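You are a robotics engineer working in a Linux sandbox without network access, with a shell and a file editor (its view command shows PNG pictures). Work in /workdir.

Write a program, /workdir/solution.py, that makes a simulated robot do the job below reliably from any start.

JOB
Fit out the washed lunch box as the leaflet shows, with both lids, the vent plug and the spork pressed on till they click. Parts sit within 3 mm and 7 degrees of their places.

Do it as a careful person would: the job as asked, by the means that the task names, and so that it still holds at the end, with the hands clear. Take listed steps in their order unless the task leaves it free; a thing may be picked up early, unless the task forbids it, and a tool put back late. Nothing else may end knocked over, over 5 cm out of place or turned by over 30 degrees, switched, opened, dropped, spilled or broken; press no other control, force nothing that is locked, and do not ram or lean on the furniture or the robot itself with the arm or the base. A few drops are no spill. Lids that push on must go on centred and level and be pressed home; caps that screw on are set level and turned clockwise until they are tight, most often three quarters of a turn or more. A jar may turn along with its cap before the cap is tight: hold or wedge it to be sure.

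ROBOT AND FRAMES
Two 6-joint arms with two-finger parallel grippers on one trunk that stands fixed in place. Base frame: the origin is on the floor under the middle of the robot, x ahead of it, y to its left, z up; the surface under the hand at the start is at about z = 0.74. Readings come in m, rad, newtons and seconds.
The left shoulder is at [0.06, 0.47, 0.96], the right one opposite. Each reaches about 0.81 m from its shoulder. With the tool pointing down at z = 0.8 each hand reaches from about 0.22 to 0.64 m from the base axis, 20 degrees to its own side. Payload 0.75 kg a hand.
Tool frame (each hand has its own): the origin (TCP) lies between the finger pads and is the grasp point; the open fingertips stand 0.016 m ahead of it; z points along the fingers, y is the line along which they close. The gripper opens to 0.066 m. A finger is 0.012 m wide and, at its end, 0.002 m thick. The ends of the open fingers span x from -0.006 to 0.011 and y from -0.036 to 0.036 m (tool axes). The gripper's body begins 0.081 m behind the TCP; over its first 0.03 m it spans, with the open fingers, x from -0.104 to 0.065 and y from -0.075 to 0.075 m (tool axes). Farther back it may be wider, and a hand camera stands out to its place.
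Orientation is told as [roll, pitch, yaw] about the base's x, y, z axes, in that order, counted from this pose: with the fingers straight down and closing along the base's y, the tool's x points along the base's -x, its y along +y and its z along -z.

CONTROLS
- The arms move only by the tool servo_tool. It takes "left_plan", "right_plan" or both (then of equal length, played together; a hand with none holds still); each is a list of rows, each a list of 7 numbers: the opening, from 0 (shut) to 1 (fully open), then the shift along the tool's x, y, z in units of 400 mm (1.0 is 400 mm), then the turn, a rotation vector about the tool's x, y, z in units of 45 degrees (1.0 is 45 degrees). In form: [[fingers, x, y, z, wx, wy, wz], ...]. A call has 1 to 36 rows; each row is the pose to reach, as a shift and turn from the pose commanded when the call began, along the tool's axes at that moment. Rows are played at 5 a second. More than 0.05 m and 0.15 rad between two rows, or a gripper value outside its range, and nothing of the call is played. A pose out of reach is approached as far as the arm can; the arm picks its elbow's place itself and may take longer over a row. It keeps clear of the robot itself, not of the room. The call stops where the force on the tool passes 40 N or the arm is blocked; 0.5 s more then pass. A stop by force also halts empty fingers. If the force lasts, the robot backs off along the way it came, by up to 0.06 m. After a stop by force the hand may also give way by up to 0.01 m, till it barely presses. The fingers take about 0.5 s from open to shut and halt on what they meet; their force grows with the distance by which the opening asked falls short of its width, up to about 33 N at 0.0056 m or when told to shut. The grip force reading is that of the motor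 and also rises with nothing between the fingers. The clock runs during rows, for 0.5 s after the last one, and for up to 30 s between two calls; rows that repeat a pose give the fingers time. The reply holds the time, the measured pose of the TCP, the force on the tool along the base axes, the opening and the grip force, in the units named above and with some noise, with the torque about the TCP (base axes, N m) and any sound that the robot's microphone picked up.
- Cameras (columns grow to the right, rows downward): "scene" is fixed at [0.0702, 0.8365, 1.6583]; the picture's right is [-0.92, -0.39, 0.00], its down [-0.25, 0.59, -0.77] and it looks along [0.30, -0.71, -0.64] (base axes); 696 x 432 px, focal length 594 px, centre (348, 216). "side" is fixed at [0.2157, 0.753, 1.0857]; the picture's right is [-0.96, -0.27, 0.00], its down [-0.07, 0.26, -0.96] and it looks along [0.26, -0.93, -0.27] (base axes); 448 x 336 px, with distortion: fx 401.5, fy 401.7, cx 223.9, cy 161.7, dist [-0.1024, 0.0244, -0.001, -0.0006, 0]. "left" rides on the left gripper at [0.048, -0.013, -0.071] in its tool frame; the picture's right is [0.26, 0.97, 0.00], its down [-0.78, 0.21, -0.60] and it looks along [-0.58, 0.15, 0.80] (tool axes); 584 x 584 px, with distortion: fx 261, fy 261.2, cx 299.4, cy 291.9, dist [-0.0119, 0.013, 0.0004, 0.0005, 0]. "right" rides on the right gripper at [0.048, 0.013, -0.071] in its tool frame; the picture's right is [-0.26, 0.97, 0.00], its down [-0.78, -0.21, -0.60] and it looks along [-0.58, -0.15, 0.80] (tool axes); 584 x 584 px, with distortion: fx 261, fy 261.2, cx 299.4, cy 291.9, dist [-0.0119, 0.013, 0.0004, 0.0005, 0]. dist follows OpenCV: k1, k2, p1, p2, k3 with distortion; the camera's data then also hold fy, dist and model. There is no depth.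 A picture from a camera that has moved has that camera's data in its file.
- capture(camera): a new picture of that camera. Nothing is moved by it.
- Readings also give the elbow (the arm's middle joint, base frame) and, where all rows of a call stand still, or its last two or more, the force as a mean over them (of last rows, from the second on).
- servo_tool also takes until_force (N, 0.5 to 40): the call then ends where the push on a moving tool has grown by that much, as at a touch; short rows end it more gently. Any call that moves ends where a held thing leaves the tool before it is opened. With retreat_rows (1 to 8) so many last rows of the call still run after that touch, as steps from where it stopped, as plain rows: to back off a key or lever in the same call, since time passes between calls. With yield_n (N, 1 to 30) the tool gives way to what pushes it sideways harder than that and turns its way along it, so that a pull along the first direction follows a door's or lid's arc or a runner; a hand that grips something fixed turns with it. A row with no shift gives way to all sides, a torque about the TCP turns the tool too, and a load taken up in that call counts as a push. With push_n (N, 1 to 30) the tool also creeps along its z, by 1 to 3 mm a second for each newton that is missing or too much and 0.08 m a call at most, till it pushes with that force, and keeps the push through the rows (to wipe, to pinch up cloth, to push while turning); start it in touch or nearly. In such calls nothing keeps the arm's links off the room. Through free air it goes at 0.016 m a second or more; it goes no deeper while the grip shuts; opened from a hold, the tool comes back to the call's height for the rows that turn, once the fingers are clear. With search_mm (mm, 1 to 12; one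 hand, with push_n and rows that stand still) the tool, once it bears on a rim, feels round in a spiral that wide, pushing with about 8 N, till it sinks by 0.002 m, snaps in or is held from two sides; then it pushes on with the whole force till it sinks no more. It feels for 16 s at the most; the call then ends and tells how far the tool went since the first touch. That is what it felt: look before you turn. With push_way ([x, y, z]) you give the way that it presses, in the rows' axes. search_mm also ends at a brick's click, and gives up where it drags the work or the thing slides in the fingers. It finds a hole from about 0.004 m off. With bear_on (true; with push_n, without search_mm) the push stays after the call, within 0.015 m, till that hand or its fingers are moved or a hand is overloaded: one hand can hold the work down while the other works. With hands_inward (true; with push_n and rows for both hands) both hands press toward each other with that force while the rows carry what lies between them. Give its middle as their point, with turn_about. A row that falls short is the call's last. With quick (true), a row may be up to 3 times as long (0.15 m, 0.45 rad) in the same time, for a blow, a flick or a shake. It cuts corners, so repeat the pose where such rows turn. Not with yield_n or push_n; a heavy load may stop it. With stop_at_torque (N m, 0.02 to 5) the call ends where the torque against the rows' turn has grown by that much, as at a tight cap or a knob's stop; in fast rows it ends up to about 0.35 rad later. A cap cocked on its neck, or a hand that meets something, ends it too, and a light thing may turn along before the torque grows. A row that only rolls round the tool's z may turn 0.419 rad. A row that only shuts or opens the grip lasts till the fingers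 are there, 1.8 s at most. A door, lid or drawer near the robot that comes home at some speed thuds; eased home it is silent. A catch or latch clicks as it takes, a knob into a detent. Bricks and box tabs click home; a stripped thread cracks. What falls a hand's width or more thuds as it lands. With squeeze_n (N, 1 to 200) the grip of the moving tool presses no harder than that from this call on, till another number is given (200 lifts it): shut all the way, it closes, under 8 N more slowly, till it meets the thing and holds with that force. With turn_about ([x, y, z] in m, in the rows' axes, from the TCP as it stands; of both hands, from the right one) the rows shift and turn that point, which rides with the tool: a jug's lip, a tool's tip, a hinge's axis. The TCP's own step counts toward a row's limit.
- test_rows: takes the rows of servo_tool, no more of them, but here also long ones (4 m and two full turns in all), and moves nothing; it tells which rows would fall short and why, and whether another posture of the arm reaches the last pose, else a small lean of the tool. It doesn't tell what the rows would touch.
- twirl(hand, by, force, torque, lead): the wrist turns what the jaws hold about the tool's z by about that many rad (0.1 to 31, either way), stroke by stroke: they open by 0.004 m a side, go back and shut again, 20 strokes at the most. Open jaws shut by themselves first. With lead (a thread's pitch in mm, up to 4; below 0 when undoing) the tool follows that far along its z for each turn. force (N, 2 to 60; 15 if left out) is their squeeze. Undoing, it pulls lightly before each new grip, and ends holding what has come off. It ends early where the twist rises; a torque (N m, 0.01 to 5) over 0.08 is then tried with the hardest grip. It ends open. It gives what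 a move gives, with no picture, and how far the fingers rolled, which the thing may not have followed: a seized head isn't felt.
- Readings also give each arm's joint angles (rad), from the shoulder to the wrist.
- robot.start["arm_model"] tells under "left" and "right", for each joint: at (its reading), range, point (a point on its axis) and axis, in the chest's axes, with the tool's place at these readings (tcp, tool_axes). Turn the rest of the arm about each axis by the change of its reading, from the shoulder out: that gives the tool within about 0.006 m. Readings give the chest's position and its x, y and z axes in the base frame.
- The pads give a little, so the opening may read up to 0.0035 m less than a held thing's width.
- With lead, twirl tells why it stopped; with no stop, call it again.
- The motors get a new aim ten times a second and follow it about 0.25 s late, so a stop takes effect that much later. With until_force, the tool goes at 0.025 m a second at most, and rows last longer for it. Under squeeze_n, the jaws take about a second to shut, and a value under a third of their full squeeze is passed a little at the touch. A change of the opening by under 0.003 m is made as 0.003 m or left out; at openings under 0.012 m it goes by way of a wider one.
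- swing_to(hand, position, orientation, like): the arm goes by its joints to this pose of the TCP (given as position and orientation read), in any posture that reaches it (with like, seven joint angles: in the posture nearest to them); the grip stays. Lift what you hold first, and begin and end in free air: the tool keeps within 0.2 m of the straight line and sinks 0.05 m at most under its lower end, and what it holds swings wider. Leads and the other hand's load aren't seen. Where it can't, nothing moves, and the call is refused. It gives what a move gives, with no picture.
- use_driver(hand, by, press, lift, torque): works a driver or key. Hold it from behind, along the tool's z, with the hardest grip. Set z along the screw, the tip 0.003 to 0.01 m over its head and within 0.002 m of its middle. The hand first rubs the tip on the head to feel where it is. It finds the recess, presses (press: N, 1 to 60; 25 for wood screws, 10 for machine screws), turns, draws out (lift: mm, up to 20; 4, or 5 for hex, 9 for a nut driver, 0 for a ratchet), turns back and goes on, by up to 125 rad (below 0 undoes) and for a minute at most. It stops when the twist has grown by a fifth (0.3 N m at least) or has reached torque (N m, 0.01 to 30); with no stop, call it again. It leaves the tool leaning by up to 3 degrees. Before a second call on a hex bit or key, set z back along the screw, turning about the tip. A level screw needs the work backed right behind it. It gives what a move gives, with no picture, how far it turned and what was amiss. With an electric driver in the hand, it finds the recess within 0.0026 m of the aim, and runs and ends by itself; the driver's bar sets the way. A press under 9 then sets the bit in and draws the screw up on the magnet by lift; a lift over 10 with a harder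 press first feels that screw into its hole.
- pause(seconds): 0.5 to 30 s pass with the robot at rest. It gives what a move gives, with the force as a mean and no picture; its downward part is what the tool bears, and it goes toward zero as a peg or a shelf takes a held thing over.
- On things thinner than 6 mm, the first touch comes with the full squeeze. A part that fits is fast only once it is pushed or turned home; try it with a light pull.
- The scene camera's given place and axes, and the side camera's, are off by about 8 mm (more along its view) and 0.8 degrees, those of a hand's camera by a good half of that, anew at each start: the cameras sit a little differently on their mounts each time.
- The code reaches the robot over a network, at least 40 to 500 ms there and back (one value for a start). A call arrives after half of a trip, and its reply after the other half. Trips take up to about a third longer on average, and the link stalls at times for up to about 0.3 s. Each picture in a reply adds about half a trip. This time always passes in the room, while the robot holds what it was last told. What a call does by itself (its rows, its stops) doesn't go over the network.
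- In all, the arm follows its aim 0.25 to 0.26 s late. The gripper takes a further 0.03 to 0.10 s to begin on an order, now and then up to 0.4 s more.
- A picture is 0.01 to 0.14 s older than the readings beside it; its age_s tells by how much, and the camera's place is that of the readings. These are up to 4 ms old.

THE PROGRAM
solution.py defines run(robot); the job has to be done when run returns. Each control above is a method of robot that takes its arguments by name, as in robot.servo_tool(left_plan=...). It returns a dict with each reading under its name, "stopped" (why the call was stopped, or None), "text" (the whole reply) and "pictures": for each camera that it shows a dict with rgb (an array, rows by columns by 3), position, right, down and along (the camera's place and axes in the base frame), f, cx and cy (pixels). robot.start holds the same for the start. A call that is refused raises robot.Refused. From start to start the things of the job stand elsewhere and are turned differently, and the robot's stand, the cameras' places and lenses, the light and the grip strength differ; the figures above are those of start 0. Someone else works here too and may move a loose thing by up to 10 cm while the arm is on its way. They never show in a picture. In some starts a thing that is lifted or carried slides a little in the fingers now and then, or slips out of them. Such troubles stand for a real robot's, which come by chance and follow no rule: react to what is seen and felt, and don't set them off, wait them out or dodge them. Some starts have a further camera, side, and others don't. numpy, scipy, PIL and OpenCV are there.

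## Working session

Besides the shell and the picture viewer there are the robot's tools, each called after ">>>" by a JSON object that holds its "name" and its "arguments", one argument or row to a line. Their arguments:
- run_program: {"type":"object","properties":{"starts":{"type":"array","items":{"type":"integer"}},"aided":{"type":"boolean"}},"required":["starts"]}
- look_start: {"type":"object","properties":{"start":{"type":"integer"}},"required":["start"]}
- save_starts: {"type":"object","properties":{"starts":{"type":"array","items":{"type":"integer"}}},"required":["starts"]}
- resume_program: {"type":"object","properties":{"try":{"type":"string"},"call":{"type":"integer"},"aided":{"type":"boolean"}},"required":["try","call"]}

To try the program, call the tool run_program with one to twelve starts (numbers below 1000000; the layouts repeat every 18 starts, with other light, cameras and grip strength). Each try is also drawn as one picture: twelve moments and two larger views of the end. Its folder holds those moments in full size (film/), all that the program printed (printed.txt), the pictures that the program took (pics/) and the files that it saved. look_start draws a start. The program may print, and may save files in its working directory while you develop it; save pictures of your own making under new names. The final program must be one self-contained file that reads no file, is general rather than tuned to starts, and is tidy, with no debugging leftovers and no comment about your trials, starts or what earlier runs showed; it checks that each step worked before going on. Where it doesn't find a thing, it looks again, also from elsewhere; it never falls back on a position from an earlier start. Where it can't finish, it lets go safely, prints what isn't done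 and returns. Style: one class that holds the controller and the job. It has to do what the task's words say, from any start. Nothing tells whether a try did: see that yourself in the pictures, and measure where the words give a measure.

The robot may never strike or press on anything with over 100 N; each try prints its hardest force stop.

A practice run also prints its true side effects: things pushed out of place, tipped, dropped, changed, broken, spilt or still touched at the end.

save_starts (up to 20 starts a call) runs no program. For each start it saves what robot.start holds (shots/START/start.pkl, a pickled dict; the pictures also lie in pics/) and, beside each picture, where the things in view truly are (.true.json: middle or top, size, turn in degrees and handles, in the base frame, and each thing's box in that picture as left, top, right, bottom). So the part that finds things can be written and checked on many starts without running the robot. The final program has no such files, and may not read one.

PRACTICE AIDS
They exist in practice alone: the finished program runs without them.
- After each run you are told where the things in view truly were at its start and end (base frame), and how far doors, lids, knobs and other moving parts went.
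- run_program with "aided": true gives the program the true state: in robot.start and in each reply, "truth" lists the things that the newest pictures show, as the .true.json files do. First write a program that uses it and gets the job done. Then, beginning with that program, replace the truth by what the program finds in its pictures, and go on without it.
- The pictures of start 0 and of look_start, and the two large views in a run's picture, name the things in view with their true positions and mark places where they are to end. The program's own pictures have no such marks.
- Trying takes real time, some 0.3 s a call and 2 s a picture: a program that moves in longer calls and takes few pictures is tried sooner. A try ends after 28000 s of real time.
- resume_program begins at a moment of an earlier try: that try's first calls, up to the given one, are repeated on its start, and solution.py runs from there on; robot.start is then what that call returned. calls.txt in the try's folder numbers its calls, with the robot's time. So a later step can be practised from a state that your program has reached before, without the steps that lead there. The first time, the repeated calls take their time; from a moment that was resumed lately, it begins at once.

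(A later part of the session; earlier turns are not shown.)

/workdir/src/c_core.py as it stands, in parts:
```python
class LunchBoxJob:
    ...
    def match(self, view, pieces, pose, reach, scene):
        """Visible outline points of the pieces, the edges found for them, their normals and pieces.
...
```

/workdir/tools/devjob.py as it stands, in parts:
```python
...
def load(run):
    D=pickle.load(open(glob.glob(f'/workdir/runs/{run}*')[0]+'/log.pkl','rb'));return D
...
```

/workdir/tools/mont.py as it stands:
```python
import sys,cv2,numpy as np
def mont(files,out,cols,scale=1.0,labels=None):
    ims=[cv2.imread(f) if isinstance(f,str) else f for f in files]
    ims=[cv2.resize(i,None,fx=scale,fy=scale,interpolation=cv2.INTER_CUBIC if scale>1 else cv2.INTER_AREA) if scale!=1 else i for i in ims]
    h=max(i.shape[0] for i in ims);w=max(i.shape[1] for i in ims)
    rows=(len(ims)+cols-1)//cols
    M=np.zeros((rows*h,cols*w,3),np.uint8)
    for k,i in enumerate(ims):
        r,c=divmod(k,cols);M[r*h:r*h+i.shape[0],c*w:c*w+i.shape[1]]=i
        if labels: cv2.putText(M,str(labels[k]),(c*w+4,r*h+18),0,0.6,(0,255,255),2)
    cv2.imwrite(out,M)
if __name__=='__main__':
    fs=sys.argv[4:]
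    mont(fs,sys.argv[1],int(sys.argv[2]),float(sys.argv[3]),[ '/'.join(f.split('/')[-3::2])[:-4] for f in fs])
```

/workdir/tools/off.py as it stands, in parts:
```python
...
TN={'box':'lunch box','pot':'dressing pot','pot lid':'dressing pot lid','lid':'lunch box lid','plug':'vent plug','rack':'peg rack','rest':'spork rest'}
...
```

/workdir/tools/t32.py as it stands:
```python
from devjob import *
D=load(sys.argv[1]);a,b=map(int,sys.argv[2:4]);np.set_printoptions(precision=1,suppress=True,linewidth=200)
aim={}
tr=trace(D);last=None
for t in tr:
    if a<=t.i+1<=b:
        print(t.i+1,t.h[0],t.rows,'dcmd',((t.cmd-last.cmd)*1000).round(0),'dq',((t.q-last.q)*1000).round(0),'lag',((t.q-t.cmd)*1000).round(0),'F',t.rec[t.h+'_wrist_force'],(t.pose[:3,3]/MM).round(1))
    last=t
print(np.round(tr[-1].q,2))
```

```bash
cd /workdir; cat src/g_job.py; cat tools/devjob.py tools/ed.py tools/lf.sh tools/build.sh tools/clean.py; ls tools
```

```text
    # ------------------------------------------------------------ the job

    def bring_rack_in_reach(self):
        for _ in range(2):
            if "rack" not in self.where or self.rack_cost(np.eye(4)) < 5:
                return
            for name in ("rack", *DIVIDERS):
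                if name in self.where:
                    self.locate(name)
            self.rack_home = self.where["rack"] if self.rack_home is None else self.rack_home
            plan = self.plan_towing()
            if not plan:
                return
            self.tow(plan)

    def put_aside(self, name, box):
        """Take a small part to a spot that is handy for fitting it, and clear of the box's place."""
        self.locate(name)
        spot, plan = self.resting_place(name, box)
        if not plan:
            raise RuntimeError(f"there is no way to move the {name}")
        self.shift(name, spot, plan)

    def arrange(self):
        """Bring the rack and the box to where the arms can work with them."""
        self.bring_rack_in_reach()
        place, in_the_way = self.work_place()
        if place is None:
            return
        for name in in_the_way:
            self.put_aside(name, place)
        self.locate("box")
        plan = self.plan("box", place, LIFT, self.picks("box"))
        if not plan:
            raise RuntimeError("the box is out of reach")
        self.shift("box", place, plan)

    def prepare(self, name):
        """Plan how to fit a part, moving it or the box first where that is needed."""
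        plan = self.plan_fitting(name)
        if name in SMALL_PARTS and not self.holder(name) and (not plan or plan.cost > 6):
            self.put_aside(name, self.where["box"])
            plan = self.plan_fitting(name)
        if not plan:
            self.arrange()
            plan = self.plan_fitting(name)
        if not plan:
            raise RuntimeError(f"the {name} is out of reach")
        return plan

    def sits(self, name):
        return name in self.clicked if SEATS[name].clicks else self.is_near_seat(name, 2.5 * MM, 2.5 * MM, 5 * DEG)

    def has_entered(self, name):
        return name in PRESSING and self.is_near_seat(name, 3.5 * MM, SEATS[name].within + 2 * MM, 10 * DEG)

    def fit_part(self, name):
        """Put a part in, press it home where that is needed, and see that it sits."""
        if name not in self.fitted and not self.holder(name):
            self.locate(name)
            if self.sits(name) or self.has_entered(name):
                self.fitted[name] = inv(self.where["box"]) @ self.where.pop(name)
        if name not in self.fitted:
            plan = self.prepare(name)
            self.note("=====", name, plan.hand, plan.cost, np.degrees(np.arcsin(plan.grip[2, 0])))  #dev
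            if not self.holder(name):
                self.pick(name, plan)
            self.insert(plan.hand, name, plan.turn)
        for pushes in range(3):
            if not (self.measure(name) or self.measure(name, np.pi) or name in self.clicked):
                break
            if self.sits(name):
                self.fitted[name] = inv(self.where["box"]) @ self.seat_pose(name)
                self.done.append(name)
                return
            if pushes == 2 or not self.has_entered(name):
                break
            self.push_home(name)
        self.lay(name, self.where["box"] @ self.fitted.pop(name))
        raise RuntimeError(f"the {name} does not sit in its place")

    def recover(self):
        """After a setback, free the hands that hold nothing properly, go up, and look for the box."""
        for hand, arm in self.arms.items():
            if arm.held and not self.holds(hand):
                name, arm.held = arm.held, None
                self.lay(name, flatten(self.tool(hand) @ inv(arm.grip), TABLE))
            if not arm.held:
                self.set_opening(hand, min(self.reading[hand + "_width"] + 0.01, FULL_OPENING))
            if self.tool(hand)[2, 3] < SAFE_HEIGHT - 0.04:
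                self.rise(hand, 0.04)
                arm.goal = self.tool(hand)
        self.locate(self.beacon())

    def persist(self, step, *arguments):
        for attempt in range(7):
            try:
                if attempt:
                    self.recover()
                return step(*arguments)
            except (RuntimeError, self.robot.Refused) as setback:
                print(f"Setback: {setback}")
                if "is not to be found" in str(setback): raise  #dev
        raise RuntimeError("too many setbacks")

    def run(self):
        try:
            self.survey()
            self.stage("survey")  #dev
            self.persist(self.arrange)
            self.stage("arrange")  #dev
            for name in SEATS:
                self.persist(self.fit_part, name)
                self.stage(name)  #dev
            print("The lunch box is fitted out.")
        except (RuntimeError, self.robot.Refused) as trouble:
            print(f"Given up, {trouble}. Not done:", ", ".join(name for name in SEATS if name not in self.done))
        for hand in HANDS:
            self.transfer(hand, PARKED[hand])
"""logging wrapper used while developing"""
import sys,pickle,traceback,time
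sys.path.insert(0,'/workdir/tools')
from off import *
class Tap:
    def __init__(s,robot): s.r=robot;s.start=robot.start;s.Refused=robot.Refused;s.calls=[];s.truth={t['name']:t for t in robot.start.get('truth',[])};s.job=None
    def __getattr__(s,n):
        def f(**kw):
            r=getattr(s.r,n)(**kw);rec=dict(r);J=s.job
            for t in r.get('truth') or []: s.truth[t['name']]=t
            if rec.get('pictures'):
                rec['pictures']={k:{**p,'rgb':cv2.imencode('.png',p['rgb'])[1]} for k,p in rec['pictures'].items()}
            st=state(J) if J is not None and n=='capture' else None
            s.calls.append((n,kw,rec,st));return r
        return f
    def true(s,name): return tpose(list(s.truth.values()),name)
def state(J): return pickle.dumps({k:v for k,v in vars(J).items() if k not in('robot','views','mapped','maps') and not callable(v) and not(k=='reading' and v is J.robot.start)})
def upgrade(J,st):
    vars(J).update(st)
    for n,z in st.get('feet',{}).items(): J.lying.setdefault(n,raised(np.eye(4),z))
def mark(J,T,label):
    J.reading=T.pause(seconds=.5);T.calls[-1]=T.calls[-1][:3]+(state(J),);print('MARK',label,len(T.calls))
def devrun(robot,body,cls=None,resume=None):
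    T=Tap(robot)
    if resume:
        D=load(resume[0]);J=(cls or LunchBoxJob)(SimpleNamespace(start=D['start']));J.robot=T;upgrade(J,pickle.loads(D['calls'][resume[1]-1][3]));T.start=D['start']
        T.calls=D['calls'][:resume[1]]
        for c in T.calls:
            for t in c[2].get('truth') or []: T.truth[t['name']]=t
    else: J=(cls or LunchBoxJob)(T)
    T.job=J
    try: body(J,T)
    except BaseException: traceback.print_exc(file=sys.stdout)
    finally: pickle.dump(dict(start=T.start,calls=T.calls,arms=J.arms,where=J.where),open('log.pkl','wb'))
def compare(J,T):
    G=J.where['box']@inv(T.true('box'))
    for n in SHAPES:
        t=T.true(n)
        if t is None: continue
        if n not in J.where: print('  MISSING',n);continue
        d=inv(G@t)@J.where[n];s=SHAPES[n].symmetry
        print('  %s %s yaw %.1f'%(n,(d[:3,3]/MM).round(1),((yaw_of(d)/DEG+s/2)%s-s/2) if s else 0),end=';')
    print()
def load(run):
    D=pickle.load(open(glob.glob(f'/workdir/runs/{run}*')[0]+'/log.pkl','rb'));return D
def shots(D): return [i for i,c in enumerate(D['calls']) if c[0]=='capture']
def viewat(D,i,final=False):
    """job state and view at call i"""
    J=LunchBoxJob(SimpleNamespace(start=D['start']));n,kw,rec,st=D['calls'][i];st=pickle.loads(st)
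    if isinstance(st,dict): upgrade(J,st)
    else: J.arms,J.where,rd=st;J.reading=rd or J.reading
    if final:
        for h in HANDS: J.arms[h].errors=D['arms'][h].errors
    h=kw['camera'];p=dict(rec['pictures'][h]);p['rgb']=cv2.imdecode(p['rgb'],1)
    return J,J.view_of(h,p,J.reading[h+'_width']),rec.get('truth')
def trace(D):
    """commanded and measured joints after every motion call"""
    J=LunchBoxJob(SimpleNamespace(start=D['start']));aim={h:J.read_pose(h) for h in HANDS};out=[]
    for i,(n,kw,rec,st) in enumerate(D['calls']):
        if n=='capture':continue
        J.reading=rec
        if n=='servo_tool':
            h=[k for k in kw if k.endswith('_plan')][0][:-5];aim[h]=aim[h]@nudge(np.array(kw[h+'_plan'][-1][1:])*ROW_UNITS)
            if rec['stopped']:aim[h]=J.read_pose(h)
            out.append(SimpleNamespace(i=i,h=h,cmd=joints_of(h,aim[h]),q=J.joints(h),aim=aim[h],pose=J.read_pose(h),rec=rec,rows=len(kw[h+'_plan'])))
    return out
np.set_printoptions(precision=1,suppress=True,linewidth=200)
def rel(T,name,host='box'):
    t=next(t for t in T.truth.values() if t['name']==TN.get(name,name));d=inv(T.true(host))@T.true(name);print('TRUE',name,d[:3,3]/MM,round(yaw_of(d)/DEG),'tilt',t['tilt'],t['foot_top_z'])
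class DevJob(LunchBoxJob):
    def stage(s,label):
        T=s.robot
        if T.truth:
            if label=='survey': compare(s,T)
            elif label in SEATS:
                try: rel(T,label,'lid' if SEATS[label].host=='lid' else 'box')
                except Exception as e: print('no truth',e)
        mark(s,T,label)
def full(robot,resume=None,body=None):
    import contextlib
    def rest(J,T):
        if not resume: return J.run()
        J.survey=lambda:None
        if resume[2:]!=('arrange',): J.arrange0=J.arrange
        first=J.persist
        def persist(step,*a):
            if step.__name__=='arrange' and resume[2:]!=('arrange',): return
            if a and a[0] in J.fitted and (not SEATS[a[0]].clicks or a[0] in J.clicked): return
            return first(step,*a)
        J.persist=persist;J.run()
    with open('full.txt','w',buffering=1) as f, contextlib.redirect_stdout(f): devrun(robot,body or rest,DevJob,resume and resume[:2])
    print(''.join(l for l in open('full.txt') if l.startswith(('Setback','Given','The lunch','Trace')))[-400:])
def drop_in_carry(J,hand,target,row):
    """practice: let go in mid carry"""
    arm=J.arms[hand];name=arm.held;play=J.play
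    def cut(h,path,opening=None,**o):
        if h!=hand or len(path)<4: return play(h,path,opening,**o)
        k=min(row if row>=1 else int(row*len(path)),len(path)-1);batch=np.array(path[:k+2]);w=J.reading[h+'_width']
        rows=[[0 if i<k-1 else min((w+.012)/FULL_OPENING,1),*(step_of(s)/ROW_UNITS).tolist()] for i,s in enumerate(inv(tool_pose(h,arm.aim))@tool_pose(h,batch))]
        J.reading=J.robot.servo_tool(**{h+'_plan':rows+rows[-1:]*2});arm.aim=batch[-1];arm.goal=J.tool(h);J.play=play
        J.set_opening(h,0);print('DROPPED',name,'row',k,'of',len(path));raise RuntimeError('dropped on purpose')
    J.play=cut
    try: LunchBoxJob.carry(J,hand,target)
    finally: del J.play
def tinfo(T,name):
    t=next(t for t in T.truth.values() if t['name']==TN.get(name,name));return {k:v for k,v in t.items() if k not in('name','box','size')}
import re,os
os.chdir('/workdir/src')
def sub(f,a,b,n=1):
    f=f if f.endswith(".py") else f+".py"
    s=open(f).read();assert s.count(a)>=1,(f,a);open(f,'w').write(s.replace(a,b) if n==0 else s.replace(a,b,n))
def fn(f,name,new):
    f=f if f.endswith(".py") else f+".py"
    s=open(f).read();m=re.search(r'(    @staticmethod\n)?    def %s\(.*?(?=\n    (?:@staticmethod\n    )?def |\n    # ----|\Z)'%name,s,re.S);assert m,name
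    open(f,'w').write(s[:m.start()]+new.strip('\n')+'\n'+s[m.end():] if new else s[:m.start()]+s[m.end()+1:])
for r in "$@"; do echo "#### $r"; grep -E "MARK|measure|Setback|SLID|BLOCKED|TRUE|=====|sunk|closed|STOPPED|heard|tow |Given|Trace|Error" /workdir/runs/$r/full.txt | cut -c1-${W:-150}; done
cd /workdir/src; cat $(ls [a-z]*_*.py | sort -t_ -k1,1) > /workdir/tools/job.py
"""the self-contained program"""
import re
s=open('/workdir/tools/job.py').read()
s=re.sub(r'        return self\.view_of\(hand, picture.*#dev\n\n    def view_of.*#dev\n','',s)
s=''.join(l for l in s.splitlines(True) if not l.rstrip().endswith('#dev'))
s=re.sub(r'\n{3,}(?=    )','\n\n',s)
s=s.rstrip()+'\n\n\ndef run(robot):\n    LunchBoxJob(robot).run()\n'
open('/workdir/tools/final.py','w').write(s)
__pycache__
build.sh
bundle.py
c1.py
c2.py
clean.py
col.py
dev.py
devjob.py
e1.py
e2.py
e3.py
ed.py
f1.py
f2.py
f3.py
final.py
job.py
lags.pkl
lay.py
lay2.py
lf.sh
lg.sh
m1.py
m2.pkl
m2.py
m3.py
meas.py
mont.py
o1.py
o2.py
o3.py
o4.py
o5.py
o6.py
off.py
p1.py
p2.py
plan.py
show.py
showh.py
showlog.py
slips.py
slips2.py
t1.py
t10.py
t11.py
t12.py
t13.py
t14.py
t15.py
t16.py
t17.py
t18.py
t19.py
t2.py
t20.py
t3.py
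t30.py
t31.py
t32.py
t33.py
t34.py
t35.py
t4.py
t5.py
t6.py
t7.py
t8.py
t9.py
v1.py
v2.py
v3.py
v4.py
v5.py
v6.py
v7.py
vis.py
```

>>> {"name": "resume_program", "arguments": {
  "try": "028_start13",
  "call": 150,
  "aided": true
}}

```text
start 13: the program ran to its end; ended at 523 s after 201 calls; force stops 0; side effects: none; picture: runs/029_start13/film.png
truly, at the start (base frame, m): lunch box middle [0.527, -0.129, 0.77], turned -85.0 degrees; dressing pot middle [0.307, -0.156, 0.76], turned 178.0 degrees; long divider middle [0.451, 0.134, 0.774], turned -71.0 degrees; short divider middle [0.412, 0.12, 0.774], turned -71.0 degrees; ice pack middle [0.364, -0.024, 0.751], turned -110.0 degrees; dressing pot lid middle [0.606, 0.048, 0.746], turned -38.0 degrees; lunch box lid middle [0.638, -0.382, 0.757], turned 9.0 degrees; vent plug middle [0.339, -0.102, 0.75], turned -150.0 degrees; spork middle [0.408, -0.198, 0.757], turned -93.0 degrees; peg rack middle [0.433, 0.128, 0.755], turned -71.0 degrees; spork rest middle [0.408, -0.193, 0.746], turned -93.0 degrees
truly, at the end (base frame, m): lunch box middle [0.364, -0.031, 0.77], turned -180.0 degrees; dressing pot middle [0.115, -0.127, 0.065], turned 140.0 degrees; long divider middle [0.458, 0.286, 0.744], turned -62.0 degrees; short divider middle [0.417, 0.246, 0.764], turned -70.0 degrees; ice pack middle [0.348, -0.339, 0.751], turned 8.0 degrees; dressing pot lid middle [0.603, 0.081, 0.746], turned -40.0 degrees; lunch box lid middle [0.638, -0.382, 0.757], turned 9.0 degrees; vent plug middle [0.424, -0.466, 0.75], turned 115.0 degrees; spork middle [0.412, -0.198, 0.757], turned -89.0 degrees; spork rest middle [0.41, -0.193, 0.746], turned -91.0 degrees; juice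 jug middle [0.37, 0.556, 0.774], turned -90.0 degrees; peg rack middle [0.434, 0.128, 0.755], turned -71.0 degrees; dust cover middle [0.545, 0.575, 0.778], turned -90.0 degrees; juicer motor base middle [0.48, 0.775, 0.779], turned -90.0 degrees; leaflet middle [0.807, -0.014, 0.873], turned -95.0 degrees
Traceback (most recent call last):
```

```bash
cd /workdir; grep -vE "down|lowered|track|grip " runs/029_start13/full.txt | cut -c1-260
```

```text
[163] closed 37.1 [-0.3  0.  -0.2] -0.14 33.1
[165]   other 128 0.72 [ 0.1 -0.3  0.1  0.3 -0.1  0.1]
[167] heard: thud
DROPPED pot row 6 of 12
dropped on purpose
pot {'centre': [0.115, -0.127, 0.065], 'yaw': 140.0, 'tilt': 90, 'foot_top_z': [0.04, 0.09]}
MARK pot 177
[197] closed 44.1 [-1.   0.  -1.5] -0.61 32.8
DROPPED pot lid row 6 of 18
dropped on purpose
pot lid {'centre': [0.603, 0.081, 0.746], 'yaw': -40.0, 'tilt': 0, 'foot_top_z': [0.74, 0.752]}
MARK pot lid 211
[213] flip 286.32
[217] flip 647.53
[224] closed 8.2 [ 0.8  0.  -1.2] -0.15 33.5
DROPPED long divider row 6 of 12
dropped on purpose
long divider {'centre': [0.458, 0.286, 0.744], 'yaw': -62.0, 'tilt': 90, 'foot_top_z': [0.74, 0.749]}
MARK long divider 238
[252] closed 2.0 [-0.6  0.  -0.3] -0.42 32.8
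DROPPED short divider row 6 of 12
dropped on purpose
short divider {'centre': [0.417, 0.246, 0.764], 'yaw': -70.0, 'tilt': 0, 'foot_top_z': [0.74, 0.788]}
MARK short divider 266
[289] closed 41.0 [ -0.1   0.  -10.3] -0.02 32.7
DROPPED ice pack row 6 of 9
dropped on purpose
ice pack {'centre': [0.348, -0.339, 0.751], 'yaw': 8.0, 'tilt': 0, 'foot_top_z': [0.74, 0.762]}
MARK ice pack 303
[318] closed 18.3 [ 1.6  0.  -8.1] 0.65 33.0
DROPPED plug row 5 of 6
dropped on purpose
plug {'centre': [0.424, -0.466, 0.75], 'yaw': 115.0, 'tilt': 90, 'foot_top_z': [0.737, 0.763]}
MARK plug 332
[334] flip 1940.34
[338] flip 4848.28
Traceback (most recent call last):
  File "/workdir/tools/devjob.py", line 32, in devrun
    try: body(J,T)
         ~~~~^^^^^
  File "solution.py", line 7, in body
    J.pick(name,plan); arm=J.arms[hand]; p=J.scene()[name]
    ~~~~~~^^^^^^^^^^^
  File "/workdir/tools/job.py", line 1350, in pick
    goal = self.straddle(hand, name, plan.grip, how.width + how.gap)
  File "/workdir/tools/job.py", line 1342, in straddle
```

View /workdir/runs/029_start13/film.png

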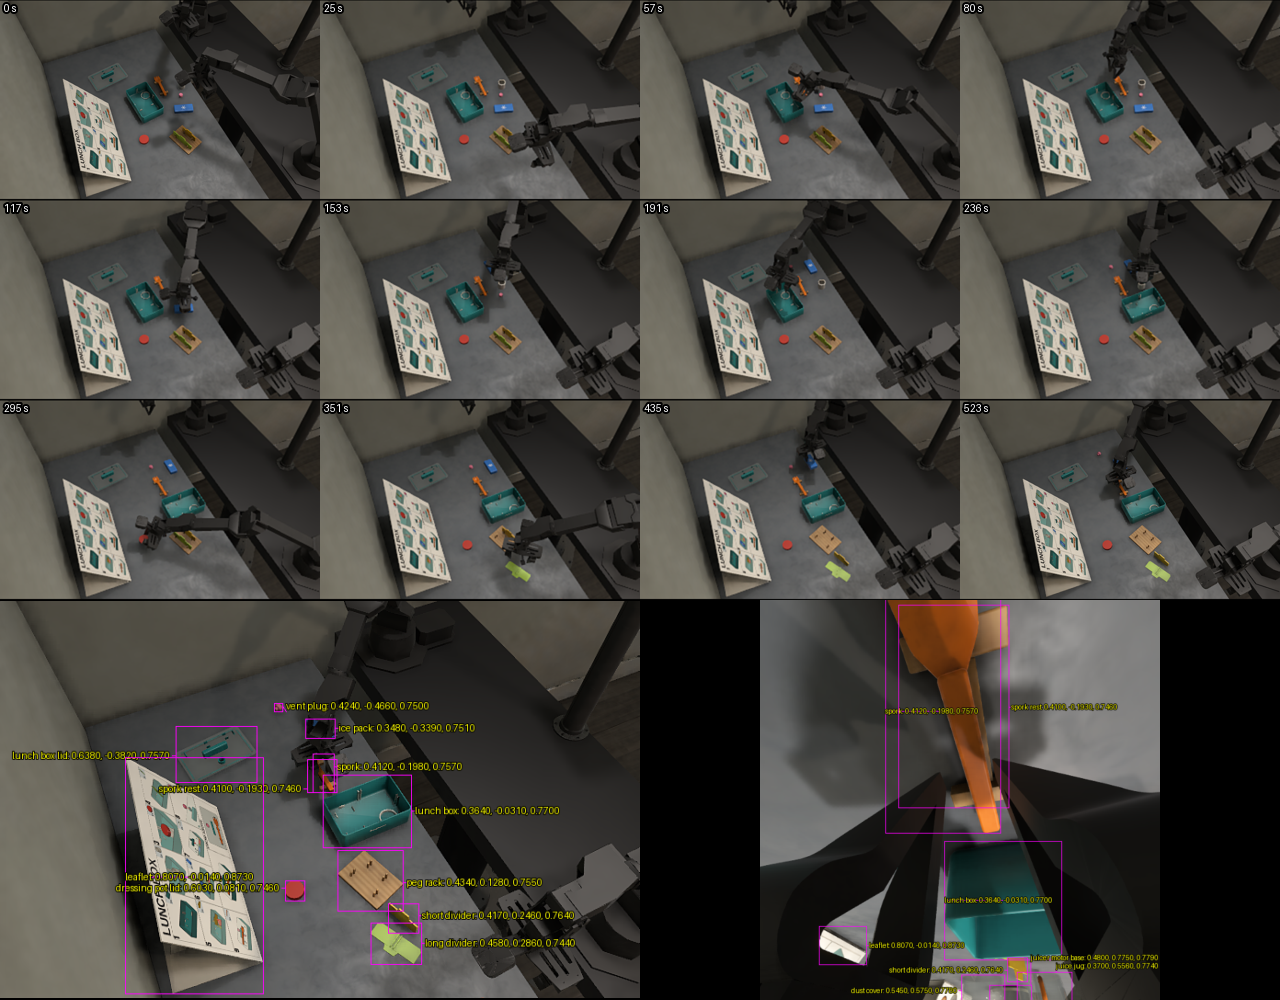

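```bash
cd /workdir; sed -n '/MARK short divider/,$p' runs/029_start13/full.txt | cut -c1-200 | head -90
```

```text
MARK short divider 266
[269] track ice pack 175 0.97 [ 0.1 -0.5 -0.3  0.   0.   0.1] [0.1 0.1 0.4 0.3 0.3 0.1] -0.17 
[273] track ice pack 207 0.95 [ 0.2  0.6  0.5  0.1 -0.  -0. ] [0.1 0.1 0.3 0.2 0.3 0.1] -0.21 
[274]     down [ 1.1  0.4 -9.   0.2 -0.6 -0.2] [0.0, -0.3, 1.4]
[275]     down [ 2.2  1.2 -5.3  0.4 -1.  -0.2] [-0.6, -0.1, 1.0]
[276]     down [-0.5 -0.9 -3.1 -0.2 -0.4  0.3] [-0.4, 0.4, 1.5]
[277]     down [-0.6 -0.6 -0.7 -0.2 -0.3  0.3] [0.3, 1.1, 1.8]
[277]   lowered 4 [-0.6 -0.6 -0.7 -0.2 -0.3  0.3]
[278]     down [ 1.2  1.7 -6.7  0.2 -0.5 -0.1] [0.4, 0.6, 1.4]
[279]     down [-0.7  0.3 -3.9 -0.2  0.1  0. ] [0.9, 0.9, 2.8]
[280]     down [ 0.2  1.1 -1.1  0.  -0.1  0. ] [0.9, 1.4, 1.3]
[284]     down [ -2.4  -2.5 -11.4  -0.6   0.8  -0.1] [-0.8, -1.7, 0.9]
[285]     down [-0.9 -1.2 -6.8 -0.3  0.2 -0.1] [-0.9, -0.1, 1.2]
[286]     down [-1.4 -0.8 -3.4 -0.3  0.3 -0.1] [-0.6, 0.6, 0.7]
[287]     down [ 0.2  0.3 -1.1  0.1 -0.1  0. ] [-1.0, -0.4, 2.1]
[287]   lowered 10 [ 0.2  0.3 -1.1  0.1 -0.1  0. ]
[289] closed 41.0 [ -0.1   0.  -10.3] -0.02 32.7
[291] grip ice pack 202 0.88 [ 0.2 -0.2 -0.3  0.1  0.2 -0.2] -0.68 
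DROPPED ice pack row 6 of 9
dropped on purpose
ice pack {'centre': [0.348, -0.339, 0.751], 'yaw': 8.0, 'tilt': 0, 'foot_top_z': [0.74, 0.762]}
MARK ice pack 303
[305] track plug 44 0.96 [-0.   0.   0.2  0.   0.   0.1] [0.1 0.1 0.7 0.3 0.3 1. ] -0.33 
[309] track plug 51 0.96 [-0.1  0.2 -0.2 -0.1 -0.  -0. ] [0.2 0.1 0.6 0.3 0.3 1. ] -0.39 
[310]     down [  0.9   0.4 -10.8  -0.1  -0.5  -0.1] [0.8, 0.4, 1.0]
[311]     down [ 0.9  0.2 -5.7 -0.1 -0.5 -0.1] [-0.1, -0.6, 1.0]
[312]     down [ 1.4  0.4 -3.1 -0.  -0.7 -0.1] [0.5, 0.3, 0.6]
[313]     down [ 1.1  0.2 -0.2 -0.1 -0.6 -0.1] [-0.1, -0.8, 0.6]
[313]   lowered 4 [ 1.1  0.2 -0.2 -0.1 -0.6 -0.1]
[314]     down [-0.6 -0.7 -5.4 -0.2 -0.3 -0.1] [0.7, 0.7, 1.1]
[315]     down [-0.  -0.8 -3.2 -0.1 -0.2 -0.2] [-0.3, -1.2, 1.0]
[316]     down [ 0.4 -0.4 -0.9 -0.1 -0.3  0.2] [-0.3, -0.2, 1.2]
[316]   lowered 3 [ 0.4 -0.4 -0.9 -0.1 -0.3  0.2]
[318] closed 18.3 [ 1.6  0.  -8.1] 0.65 33.0
[320] grip plug 39 0.95 [-0.2 -0.5  0.3  0.3  0.1 -0. ] -0.13 
DROPPED plug row 5 of 6
dropped on purpose
plug {'centre': [0.424, -0.466, 0.75], 'yaw': 115.0, 'tilt': 90, 'foot_top_z': [0.737, 0.763]}
MARK plug 332
[334] track spork 160 0.93 [-0.  -0.   0.7  0.1  0.1 -0. ] [0.2 0.1 0.4 0.3 0.3 0.1] 0.33 
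[334] flip 1940.34
[338] track spork 198 0.9 [ 0.1  0.   0.4 -0.  -0.2 -0. ] [0.2 0.1 0.3 0.3 0.2 0.1] 0.17 
[338] flip 4848.28
[339]     down [ -0.1  -0.3 -11.2  -0.2   0.   -0.1] [0.9, 0.0, 0.4]
[340]     down [ 0.3  0.2 -4.9 -0.  -0.2 -0.1] [-0.4, -0.4, 1.4]
[341]     down [-0.3 -0.2 -1.8 -0.1 -0.1 -0.1] [-0.2, 0.4, 1.4]
[341]   lowered 3 [-0.3 -0.2 -1.8 -0.1 -0.1 -0.1]
[342]     down [-0.6 -1.2 -6.6 -0.2 -0.  -0.2] [0.4, 0.3, 0.9]
[343]     down [ 0.4 -1.1 -4.2 -0.2 -0.1  0. ] [0.8, 0.6, 0.3]
[344]     down [ 0.8 -0.7 -0.2 -0.1 -0.2 -0. ] [-0.4, 1.1, 0.5]
[347]     down [-0.8 -0.5 -7.4  0.2 -0.2  0.1] [-0.6, -1.7, 0.1]
[348]     down [-1.4 -0.8 -7.6  0.1 -0.   0.1] [-0.7, 1.3, 0.8]
[349]     down [-2.6 -2.1 -7.3 -0.3  0.3 -0.1] [0.1, 0.5, 0.5]
[351]     down [ -3.5  -3.  -14.4  -0.4   0.3   0.1] [1.8, 0.8, 0.0]
Traceback (most recent call last):
  File "/workdir/tools/devjob.py", line 32, in devrun
    try: body(J,T)
         ~~~~^^^^^
  File "solution.py", line 7, in body
    J.pick(name,plan); arm=J.arms[hand]; p=J.scene()[name]
    ~~~~~~^^^^^^^^^^^
  File "/workdir/tools/job.py", line 1350, in pick
    goal = self.straddle(hand, name, plan.grip, how.width + how.gap)
  File "/workdir/tools/job.py", line 1342, in straddle
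    raise RuntimeError(f"the fingers do not get down beside the {name}")
RuntimeError: the fingers do not get down beside the spork
```

```bash
cd /workdir/tools; cat > t36.py <<'E'
from devjob import *
D=load('029')
for i,(n,kw,rec,st) in enumerate(D['calls']):
    if i>150 and rec.get('stopped'): print(i,n,list(kw),rec['stopped'])
for i in (166,167,168):
    n,kw,rec,st=D['calls'][i]; print(i,n,list(kw),rec['text'][:400])
E
python t36.py; cat slips.py | head -40; cat off.py
```

```text
166 servo_tool ['right_plan'] time: 249.9
left_position: [0.3627, 0.4663, 1.0223]
left_orientation: [-0.054, -0.035, 0.057]
left_wrist_force: [-0.8, -0.6, -0.9]
left_mean force: [0.03, 0.06, 0.02]
left_moment: [0.0, 0.03, 0.0]
left_width: 0.0659
left_gripper_force: 0.0
left_joint angles: [-0.023, -0.201, 0.0, 1.92, 0.052, 1.388, 0.024]
left_elbow: [0.059, 0.4699, 1.2659]
right_position: [0.3784, -0.3164, 0.8775]
right_orientat
167 servo_tool ['right_plan'] time: 251.3
left_position: [0.3627, 0.4663, 1.0223]
left_orientation: [-0.054, -0.035, 0.057]
left_wrist_force: [-0.3, -1.4, 0.1]
left_mean force: [-0.01, 0.11, 0.07]
left_moment: [0.01, 0.0, 0.01]
left_width: 0.0659
left_gripper_force: 0.1
left_joint angles: [-0.023, -0.201, 0.0, 1.92, 0.052, 1.388, 0.024]
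left_elbow: [0.059, 0.4699, 1.2659]
right_position: [0.3777, -0.3168, 0.8779]
right_orienta
168 servo_tool ['right_plan'] time: 253.3
left_position: [0.3627, 0.4663, 1.0223]
left_orientation: [-0.054, -0.035, 0.057]
left_wrist_force: [-0.7, -0.4, 0.0]
left_moment: [-0.03, 0.05, 0.01]
left_width: 0.0659
left_gripper_force: 0.1
left_joint angles: [-0.023, -0.201, 0.0, 1.92, 0.052, 1.388, 0.024]
left_elbow: [0.059, 0.4699, 1.2659]
right_position: [0.3884, -0.3126, 0.9269]
right_orientation: [0.026, -0.002, 0.36]
right_w
"""true pose of the held thing in the tool at every picture"""
from devjob import *
def slips(run):
  D=load(run);last=None
  for i in shots(D):
    n,kw,rec,st=D['calls'][i];st=pickle.loads(st);h=kw['camera'];arm=st['arms'][h]
    if not arm.held: last=None;continue
    J=LunchBoxJob(SimpleNamespace(start=D['start']));vars(J).update(st);t=[t for t in rec['truth'] if t['name']==TN.get(arm.held,arm.held)]
    if not t: continue
    c=(inv(J.tool(h))@np.r_[t[0]['centre'],1])[:3]*1000;e=apply(inv(arm.grip),SHAPES[arm.held].solids.reshape(-1,3));
    print(i+1,arm.held,'t %.0f'%J.reading['time'],'z true-tool %.1f'%((t[0]['centre'][2]-J.tool(h)[2,3])*1000),'tilt',t[0]['tilt'],'w %.1f'%(J.reading[h+'_width']*1000))
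slips(sys.argv[1])
import sys,pickle,glob,time,importlib
sys.path.insert(0,'/workdir/tools')
from job import *
from mont import mont
np.set_printoptions(precision=2,suppress=True,linewidth=200)
TN={'box':'lunch box','pot':'dressing pot','pot lid':'dressing pot lid','lid':'lunch box lid','plug':'vent plug','rack':'peg rack','rest':'spork rest'}
def tpose(truth,name):
    t=next((t for t in truth if t['name']==TN.get(name,name)),None)
    return None if t is None else level(*t['centre'][:2],t['foot_top_z'][0],t['yaw']*DEG)
def old(run):
    D=pickle.load(open(glob.glob(f'/workdir/runs/{run}*')[0]+'/log.pkl','rb'))
    return LunchBoxJob(SimpleNamespace(start=D['start'])),D['log']
def oldview(J,e): return J.view_of(e['cam'],e['pic'],e['read'][e['cam']+'_width'])
def pic(J,v,things=(),fits=(),sc=1.5,crop=None,gain=None,fingers=False):
    g=gain or min(2.2,200/np.percentile(v.image,97))
    im=cv2.resize(np.clip(v.image[...,::-1]*g,0,255).astype(np.uint8),None,fx=sc,fy=sc,interpolation=cv2.INTER_CUBIC)
    def dot(p,c,r=.8):
        if np.isfinite(p).all(): cv2.circle(im,tuple(int(x) for x in ((p+.5)*sc-.5)*16),int(16*r),c,-1,cv2.LINE_AA,4)
    for n,pose in things:
        for pc in (SHAPES[n].pieces if isinstance(n,str) else n):
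            for p in J.outline(v,pc.points,inv(J.camera(v))@pose)[1][::2]: dot(p,(255,0,255),.6)
    for f in fits:
        for p,a in zip(f.edges,f.agrees): dot(p,(0,255,0) if a else (0,0,255),.6)
    if fingers: cv2.drawContours(im,cv2.findContours(cv2.resize(v.fingers,None,fx=sc,fy=sc),0,1)[0],-1,(0,255,255),1)
    if crop: im=im[max(0,int(crop[1]*sc)):int(crop[3]*sc),max(0,int(crop[0]*sc)):int(crop[2]*sc)]
    return im
def ss(s): return np.r_[s[:3]/MM,s[3:]/DEG]
def calib_old(run,h,idx,truthcal=True):
    J,L=old(run);J.calibrate_camera([oldview(J,L[i]) for i in idx][:3])
    for rep in range(2):
        J.sightings=[]
        for i in idx:
            v=oldview(J,L[i]);f=J.search(v,'box',tpose(L[i]['truth'],'box'),.04,spread=LOOSE);J.note_box(v,f);J.calibrate()
    return J,L
def ortho(J,views,poses,o,u,w,ur,wr,res=6,gain=1.5,grid=10):
    a=np.arange(ur[0],ur[1],1/res)+.5/res;b=np.arange(wr[1],wr[0],-1/res)-.5/res
    X=(np.array(o,float)+a[None,:,None]*np.array(u,float)+b[:,None,None]*np.array(w,float))/1000;st=[]
    for v,P in zip(views,poses):
        uv=J.project(v,apply(inv(J.camera(v))@P,X));im=J.sample(v.image,uv)[...,::-1].copy()
        im[~((uv>0).all(-1)&(uv<583).all(-1)&(J.sample(v.fingers,uv)==0))]=np.nan;st.append(im)
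    import warnings;warnings.simplefilter('ignore')
    im=np.clip(np.nan_to_num(np.nanmedian(st,0))*gain,0,255).astype(np.uint8);ov=im.copy()
    for x in range(int(np.ceil(ur[0]/grid))*grid,int(ur[1])+1,grid):
        c=int((x-ur[0])*res);cv2.line(ov,(c,0),(c,im.shape[0]),(0,255,255),1)
        for m in (im,ov):cv2.putText(m,str(x),(c+2,12),0,.42,(255,255,255),1)
    for y in range(int(np.ceil(wr[0]/grid))*grid,int(wr[1])+1,grid):
        c=int((wr[1]-y)*res);cv2.line(ov,(0,c),(im.shape[1],c),(0,255,255),1)
        for m in (im,ov):cv2.putText(m,str(y),(2,c-2),0,.42,(255,255,255),1)
    return cv2.addWeighted(im,.72,ov,.28,0)
```

```bash
cd /workdir/tools; python t32.py 029 150 178 | cut -c1-200; python t32.py 029 266 292 | cut -c1-200
```

```text
151 r 12 dcmd [ -202.  -391.   786.    95.  -319. -1131.] dq [ -205.  -425.   771.    92.  -315. -1131.] lag [-2. 10. -7. -3.  7.  4.] F [0.1, 0.5, 2.0] [ 328.3 -135.1  837.1]
153 r 4 dcmd [   5. -200.   42.   -0.  132. -130.] dq [   3. -176.   41.    3.  133. -133.] lag [-4. 34. -8. -0.  8.  1.] F [1.8, 2.7, -1.1] [ 310.9 -153.3  899.8]
154 r 2 dcmd [0. 0. 0. 0. 0. 0.] dq [-1. -3.  5.  1. -8. -3.] lag [-5. 31. -3.  0. -0. -2.] F [2.3, 1.9, -0.9] [ 311.  -153.4  899.7]
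155 r 4 dcmd [   0.  192.   91.   -2. -258.    4.] dq [   4.  162.   98.   -1. -256.    2.] lag [-1.  1.  3.  2.  2. -4.] F [0.3, 0.8, 1.4] [ 309.4 -154.6  810.1]
157 r 2 dcmd [ -1.  17.   4.  -0. -18.  -0.] dq [  1.  17.   6.  -2. -23.   4.] lag [-0.  1.  6. -0. -4. -1.] F [0.7, 0.6, 1.6] [ 309.2 -155.   802. ]
158 r 3 dcmd [ -0.   7.   1.  -0. -12.  -1.] dq [-1.  8.  2.  3. -5. -5.] lag [-1.  2.  6.  3.  4. -5.] F [-0.7, 0.1, 0.2] [ 308.6 -155.9  798.4]
159 r 3 dcmd [ -0.  32.   6.  -0. -38.   0.] dq [ -0.  36.   1.   1. -39.  -1.] lag [-0.  6.  1.  4.  3. -6.] F [0.8, 0.8, 1.1] [ 309.4 -154.9  783.7]
160 r 2 dcmd [-1.  7.  1. -0. -6.  0.] dq [ 0.  8. -1.  0. -8. -1.] lag [ 0.  7. -0.  5.  0. -7.] F [0.3, 0.3, 1.5] [ 309.7 -154.4  780.7]
161 r 2 dcmd [-1.  5.  0. -0. -2.  1.] dq [-0.  4.  1. -1.  1.  5.] lag [ 1.  7.  1.  5.  4. -3.] F [-0.9, -1.6, 0.5] [ 308.9 -155.8  778.7]
162 r 2 dcmd [  1. -10.  -7.   5.   2.  -3.] dq [ 0.  0. -1. -3. -2.  2.] lag [ 0. 17.  7. -3.  0.  2.] F [0.5, 0.0, -0.6] [ 309.4 -155.5  778.7]
163 r 2 dcmd [ 0.  0. -0. -0. -0.  0.] dq [-1.  0.  0.  6. -2. -8.] lag [-1. 17.  8.  3. -2. -5.] F [0.3, 0.6, -0.8] [ 309.4 -155.1  778.6]
164 r 5 dcmd [  0. -79. -14.  -0.  80.   1.] dq [  1. -63. -12.  -2.  79.   2.] lag [-0. 33. 10.  2. -2. -4.] F [0.6, 0.0, -3.5] [ 308.8 -155.   806.6]
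166 r 10 dcmd [-460. -270.  146.   -2.  132. -462.] dq [-452. -274.  140.  -10.  128. -450.] lag [ 8. 29.  4. -5. -6.  8.] F [2.7, 1.5, -1.0] [ 378.6 -316.5  877.5]
167 r 2 dcmd [-0.  0. -0.  0.  0. -0.] dq [-0. -3.  4.  1. -5.  1.] lag [  8.  27.   8.  -4. -11.   9.] F [2.9, 1.5, -1.5] [ 378.4 -316.4  877.5]
168 r 2 dcmd [-0.  0. -0.  0.  0. -0.] dq [-1. -0. -1.  1.  6. -1.] lag [ 7. 26.  6. -3. -4.  8.] F [0.4, 0.9, -1.0] [ 377.7 -316.8  877.9]
169 r 7 dcmd [  -4.  -50. -130.    2.  169.  593.] dq [  -4.  -49. -121.    1.  167.  588.] lag [ 7. 27. 16. -4. -7.  2.] F [-0.5, 0.4, -1.6] [ 388.4 -312.6  926.9]
171 r 12 dcmd [ 898.  127.  225.    0. -322. 1762.] dq [ 891.   72.  190.    5. -270. 1763.] lag [ -0. -28. -20.   1.  46.   3.] F [0.4, 0.0, 1.5] [ 139.5 -134.4  853.4]
173 r 19 dcmd [   73.    79.  -126.    -3.    47. -1764.] dq [   67.    82.  -122.    -2.    39. -1769.] lag [ -6. -26. -15.   3.  38.  -2.] F [-0.7, 0.1, 1.1] [122.5 -99.6 852.7]
175 r 19 dcmd [   73.   -79.   127.    -1.   -47. -1760.] dq [   75.   -84.   128.    -3.   -39. -1758.] lag [ -4. -30. -14.   1.  45.  -1.] F [0.9, 0.0, 0.6] [  91.7 -128.6  852.6]
178 r 27 dcmd [-1492.  -413.  -207.     2.   592.  1760.] dq [-1484.  -363.  -218.     4.   585.  1757.] lag [  4.  19. -25.   3.  38.  -3.] F [0.8, 0.0, -1.2] [ 361.7 -469.2 1031.4]
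[ 0.7  0.6  1.6  0.   0.9 -0.8]
267 l 13 dcmd [ 503. -601.  114.    2.  472. 1779.] dq [ 499. -583.  112.    8.  465. 1772.] lag [-3. 24. -2.  2. -5. -1.] F [3.6, 0.5, 0.9] [ 366.8  465.7 1021.7]
268 r 9 dcmd [ 576.  363.  268.   82. -588.   89.] dq [ 576.  314.  252.   85. -538.   87.] lag [ -3. -26. -18.   6.  45.  -3.] F [0.0, -0.6, 1.8] [ 326.4 -283.6  853.5]
270 r 11 dcmd [   9. -222.   14.   -2.  188. -943.] dq [  11. -200.    7.   -3.  193. -944.] lag [ -1.  -3. -25.   5.  50.  -4.] F [2.3, 1.6, -0.4] [ 302.7 -295.4  913.9]
271 r 2 dcmd [-0.  0.  0.  0.  0. -0.] dq [ 1. -0.  1. -4. -0.  3.] lag [  0.  -4. -25.   1.  50.  -0.] F [2.2, 1.7, 0.0] [ 302.7 -295.8  913.8]
272 r 4 dcmd [  -2.  292.  111.    1. -382.    4.] dq [  -1.  269.  123.    5. -394.    1.] lag [  1. -27. -12.   5.  37.  -3.] F [1.0, 0.6, 1.5] [ 305.6 -295.3  805.1]
274 r 3 dcmd [ -1.  46.   7.  -1. -32.   0.] dq [ -1.  40.  11.   2. -31.  -6.] lag [  1. -33.  -8.   8.  38.  -9.] F [0.0, -0.3, 1.4] [ 301.3 -298.5  791. ]
275 r 2 dcmd [ -1.   9.   1.  -0. -14.   1.] dq [-1. 13. -0.  1. -4. -2.] lag [  1. -29. -10.  10.  48. -12.] F [-0.6, -0.1, 1.0] [ 300.3 -299.3  787.3]
276 r 2 dcmd [ -0.  10.   1.   0. -19.   1.] dq [ -1.   7.   0.   5. -22.   3.] lag [ -0. -32. -10.  14.  45. -11.] F [-0.4, 0.4, 1.5] [ 302.9 -297.5  785.1]
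277 r 2 dcmd [-0.  8.  1. -1. -7. -2.] dq [ -0.   7.   2.  -2. -11.   1.] lag [  0. -33.  -9.  13.  41.  -7.] F [0.3, 1.1, 1.8] [ 303.  -297.8  782.7]
278 r 3 dcmd [ -0.  41.   3.  -0. -42.  -2.] dq [ -0.  37.   7.  -6. -36.  -1.] lag [ -0. -38.  -5.   8.  47.  -6.] F [0.4, 0.6, 1.4] [ 301.3 -300.1  770.7]
279 r 2 dcmd [  1.  10.   0.   1. -16.   1.] dq [  0.   8.   3.  -1. -24.   3.] lag [ -1. -40.  -2.   6.  39.  -4.] F [0.9, 0.9, 2.8] [ 303.1 -299.   767.9]
280 r 2 dcmd [ 1. 10.  0.  1. -9.  0.] dq [-0.  9. -0. -1. -4.  0.] lag [ -2. -40.  -3.   5.  44.  -4.] F [0.9, 1.4, 1.3] [ 302.3 -299.7  765.1]
281 r 2 dcmd [  1. -54. -11.   1.  -2.   0.] dq [  2. -33.   0.   1.  -2.   2.] lag [ -1. -19.   8.   5.  44.  -2.] F [-0.2, -0.2, -1.9] [ 307.3 -295.3  774.9]
282 r 2 dcmd [-1.  0. -0. -1. 25. -0.] dq [-0. -1. -1. -4. 15.  5.] lag [ -0. -20.   7.   2.  34.   3.] F [0.4, -0.2, -1.7] [ 305.6 -297.   775.2]
283 r 2 dcmd [ 1.  0.  0. -0. 17. -1.] dq [  1.  -0.  -0.   5.  23. -11.] lag [ -1. -20.   6.   7.  41.  -6.] F [-0.2, -0.2, -1.4] [ 301.5 -298.7  775.3]
284 r 2 dcmd [ -1.  18.   1.   0. -21.   1.] dq [  1.  -0.  -0.  -2. -20.   5.] lag [  1. -38.   5.   5.  42.  -3.] F [-0.8, -1.7, 0.9] [ 304.7 -296.3  775.4]
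285 r 2 dcmd [-2. 18.  1. -1. -4.  1.] dq [-1. 16. -1.  1. -4. -2.] lag [  2. -40.   4.   8.  42.  -6.] F [-0.9, -0.1, 1.2] [ 303.3 -297.5  770.8]
286 r 2 dcmd [-1. 10.  0. -0. -6.  1.] dq [ -1.  11.   1.  -2. -13.  -0.] lag [  2. -39.   4.   6.  35.  -7.] F [-0.6, 0.6, 0.7] [ 303.8 -298.   767.4]
287 r 2 dcmd [ 0. 10.  0.  0. -6.  1.] dq [ 1.  8. -1. -2.  2.  5.] lag [  2. -40.   4.   4.  43.  -3.] F [-1.0, -0.4, 2.1] [ 302.3 -298.9  765.1]
288 r 2 dcmd [  2. -54.  -4.   4.  41.  -3.] dq [ -0. -30.  -3.   6.  35.  -5.] lag [ -0. -16.   5.   6.  37.  -5.] F [-0.6, -0.7, -2.4] [ 301.7 -298.4  774.3]
289 r 2 dcmd [ 0.  0.  0.  0. -0.  0.] dq [-0. -3. -1. -2.  0.  2.] lag [ -1. -19.   5.   4.  38.  -3.] F [0.7, -0.2, -0.5] [ 302.5 -298.3  775.2]
290 r 5 dcmd [   0. -135.  -18.   -0.  141.    1.] dq [   3. -127.  -21.   -1.  143.    8.] lag [  2. -11.   1.   3.  39.   5.] F [-1.0, -0.2, -3.3] [ 303.1 -296.1  816.9]
292 r 10 dcmd [-402.  -88. -187.    2.  289. -400.] dq [-403.  -99. -194.    4.  292. -405.] lag [  2. -22.  -5.   6.  43.  -1.] F [-2.0, 0.5, -0.5] [ 380.3 -397.4  891.3]
[ 0.7  0.6  1.6  0.   0.9 -0.8]
```

```bash
cd /workdir/tools; cat > t36.py <<'E'
from devjob import *
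import collections,re
D=load('029')
n,kw,rec,st=D['calls'][170]; print(n,list(kw),list(rec)); print(rec['text'][-700:])
C=collections.Counter()
for run in sorted(glob.glob('/workdir/runs/02[6-9]*')):
    try: D=load(os.path.basename(run)) 
    except NameError:
        import os; D=load(os.path.basename(run))
    for n,kw,rec,st in D['calls']:
        for l in rec['text'].splitlines():
            if not re.match(r'(left_|right_|time|chest)',l): C[re.sub(r'[-\d.]+','#',l)[:140]]+=1
for k,v in C.most_common(30): print(v,k)
E
python t36.py
```

```text
servo_tool ['right_plan'] ['stopped', 'text', 'time', 'left_position', 'left_orientation', 'left_wrist_force', 'left_moment', 'left_width', 'left_gripper_force', 'left_joint angles', 'left_elbow', 'right_position', 'right_orientation', 'right_wrist_force', 'right_moment', 'right_width', 'right_gripper_force', 'right_joint angles', 'right_elbow', 'right hand out of reach, approached as far as the arm can', "right joints allow a turn about the tool's z of", 'chest position', 'chest axes', 'truth', 'pictures']
-0.023, -0.201, 0.0, 1.92, 0.052, 1.388, 0.024]
left_elbow: [0.059, 0.4699, 1.2659]
right_position: [0.1395, -0.1344, 0.8534]
right_orientation: [0.005, 0.028, -0.522]
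right_wrist_force: [0.4, 0.0, 1.5]
right_moment: [-0.11, 0.02, -0.01]
right_width: 0.0659
right_gripper_force: 0.1
right_joint angles: [1.323, 0.178, 0.0, 2.087, 0.035, 0.864, 1.822]
right_elbow: [0.0869, -0.362, 1.2451]
right hand out of reach, approached as far as the arm can: row 11 (row 11: the arm would meet the robot's body; short by 0.014 m and 0.0 rad)
right joints allow a turn about the tool's z of: [0.873, -0.349]
chest position: [0.0001, 0.0001, 0.9597]
chest axes: [[1.0, 0.0, 0.0], [0.0, 1.0, 0.0], [0.0, 0.0, 1.0]]
3594 left joints allow a turn about the tool's z of: [#, #]
2935 right joints allow a turn about the tool's z of: [#, #]
1571 taken
83 stops so far: #, the hardest at # N
43 heard: snap
10 heard: thud
4 stopped in row # (right hand): the held thing left the tool; the commanded pose is now the measured one
2 stopped in row # (left hand): the held thing left the tool; the commanded pose is now the measured one
1 stopped in row # (right hand): the force on the tool passed its limit at # N (the readings are from after the stop); the commanded pose is n
1 right hand out of reach, approached as far as the arm can: row # (row #: the arm would meet the robot's body; short by # m and # rad)
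```

```bash
cd /workdir/tools; cat > t36.py <<'E'
from devjob import *
import os
seen=set()
for run in sorted(glob.glob('/workdir/runs/02*')):
    if not os.path.exists(run+'/log.pkl'): continue
    D=load(os.path.basename(run));C=D['calls']
    for i,(n,kw,rec,st) in enumerate(C):
        if rec.get('stopped') and 'left the tool' in rec['stopped']:
            j=max(k for k in range(i) if C[k][3]);st=pickle.loads(C[j][3]);h='left' if 'left hand' in rec['stopped'] else 'right';name=st['arms'][h].held
            key=(run.split('_')[1],name,round(rec['time']))
            if key in seen: continue
            seen.add(key)
            t0=[t for t in C[j][2]['truth'] if t['name']==TN.get(name,name)]
            t1=next(([t for t in c[2]['truth'] if t['name']==TN.get(name,name)] for c in C[i:] if any(t['name']==TN.get(name,name) for t in c[2].get('truth') or [])),None)
            f=lambda t:t and (t[0]['centre'],t[0]['yaw'],t[0]['tilt'])
            print(os.path.basename(run),i,name,rec['stopped'][:22],'of',len(kw[h+'_plan']),'tool',rec[h+'_position'],'before',f(t0),'after',f(t1))
E
python t36.py
```

```text
020_start1 66 None stopped in row 3 (left of 3 tool [0.5327, 0.1063, 0.8166] before [] after None
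021_start2 511 lid stopped in row 16 (rig of 18 tool [0.3946, -0.4492, 1.0188] before ([0.417, -0.016, 0.857], -165.0, 0) after ([0.408, -0.43, 0.757], -178.0, 0)
021_start5 231 long divider stopped in row 5 (left of 36 tool [0.5255, 0.1426, 0.8789] before ([0.534, 0.154, 0.803], -90.0, 0) after ([0.533, 0.152, 0.774], -90.0, 0)
027_start3 407 lid stopped in row 6 (righ of 22 tool [0.5396, -0.2607, 0.8838] before ([0.555, -0.306, 0.784], -60.0, 0) after ([0.558, -0.307, 0.757], -59.0, 0)
027_start4 64 box stopped in row 5 (righ of 9 tool [0.3296, 0.0278, 0.8816] before ([0.462, -0.06, 0.793], -36.0, 1) after ([0.439, -0.039, 0.77], -35.0, 0)
027_start4 313 ice pack stopped in row 7 (left of 13 tool [0.319, 0.1707, 0.8787] before ([0.317, 0.262, 0.778], 156.0, 0) after ([0.324, 0.23, 0.751], 167.0, 0)
028_start11 531 plug stopped in row 5 (righ of 14 tool [0.4658, -0.1432, 0.8788] before ([0.484, -0.201, 0.779], -24.0, 0) after ([0.507, -0.144, 0.75], -15.0, 180)
028_start11 620 plug stopped in row 9 (righ of 24 tool [0.401, -0.3894, 0.8788] before ([0.366, -0.465, 1.011], -55.0, 170) after ([0.313, -0.467, 0.75], -74.0, 90)
028_start15 283 None stopped in row 5 (left of 5 tool [0.5092, 0.1527, 0.8238] before [] after None
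```

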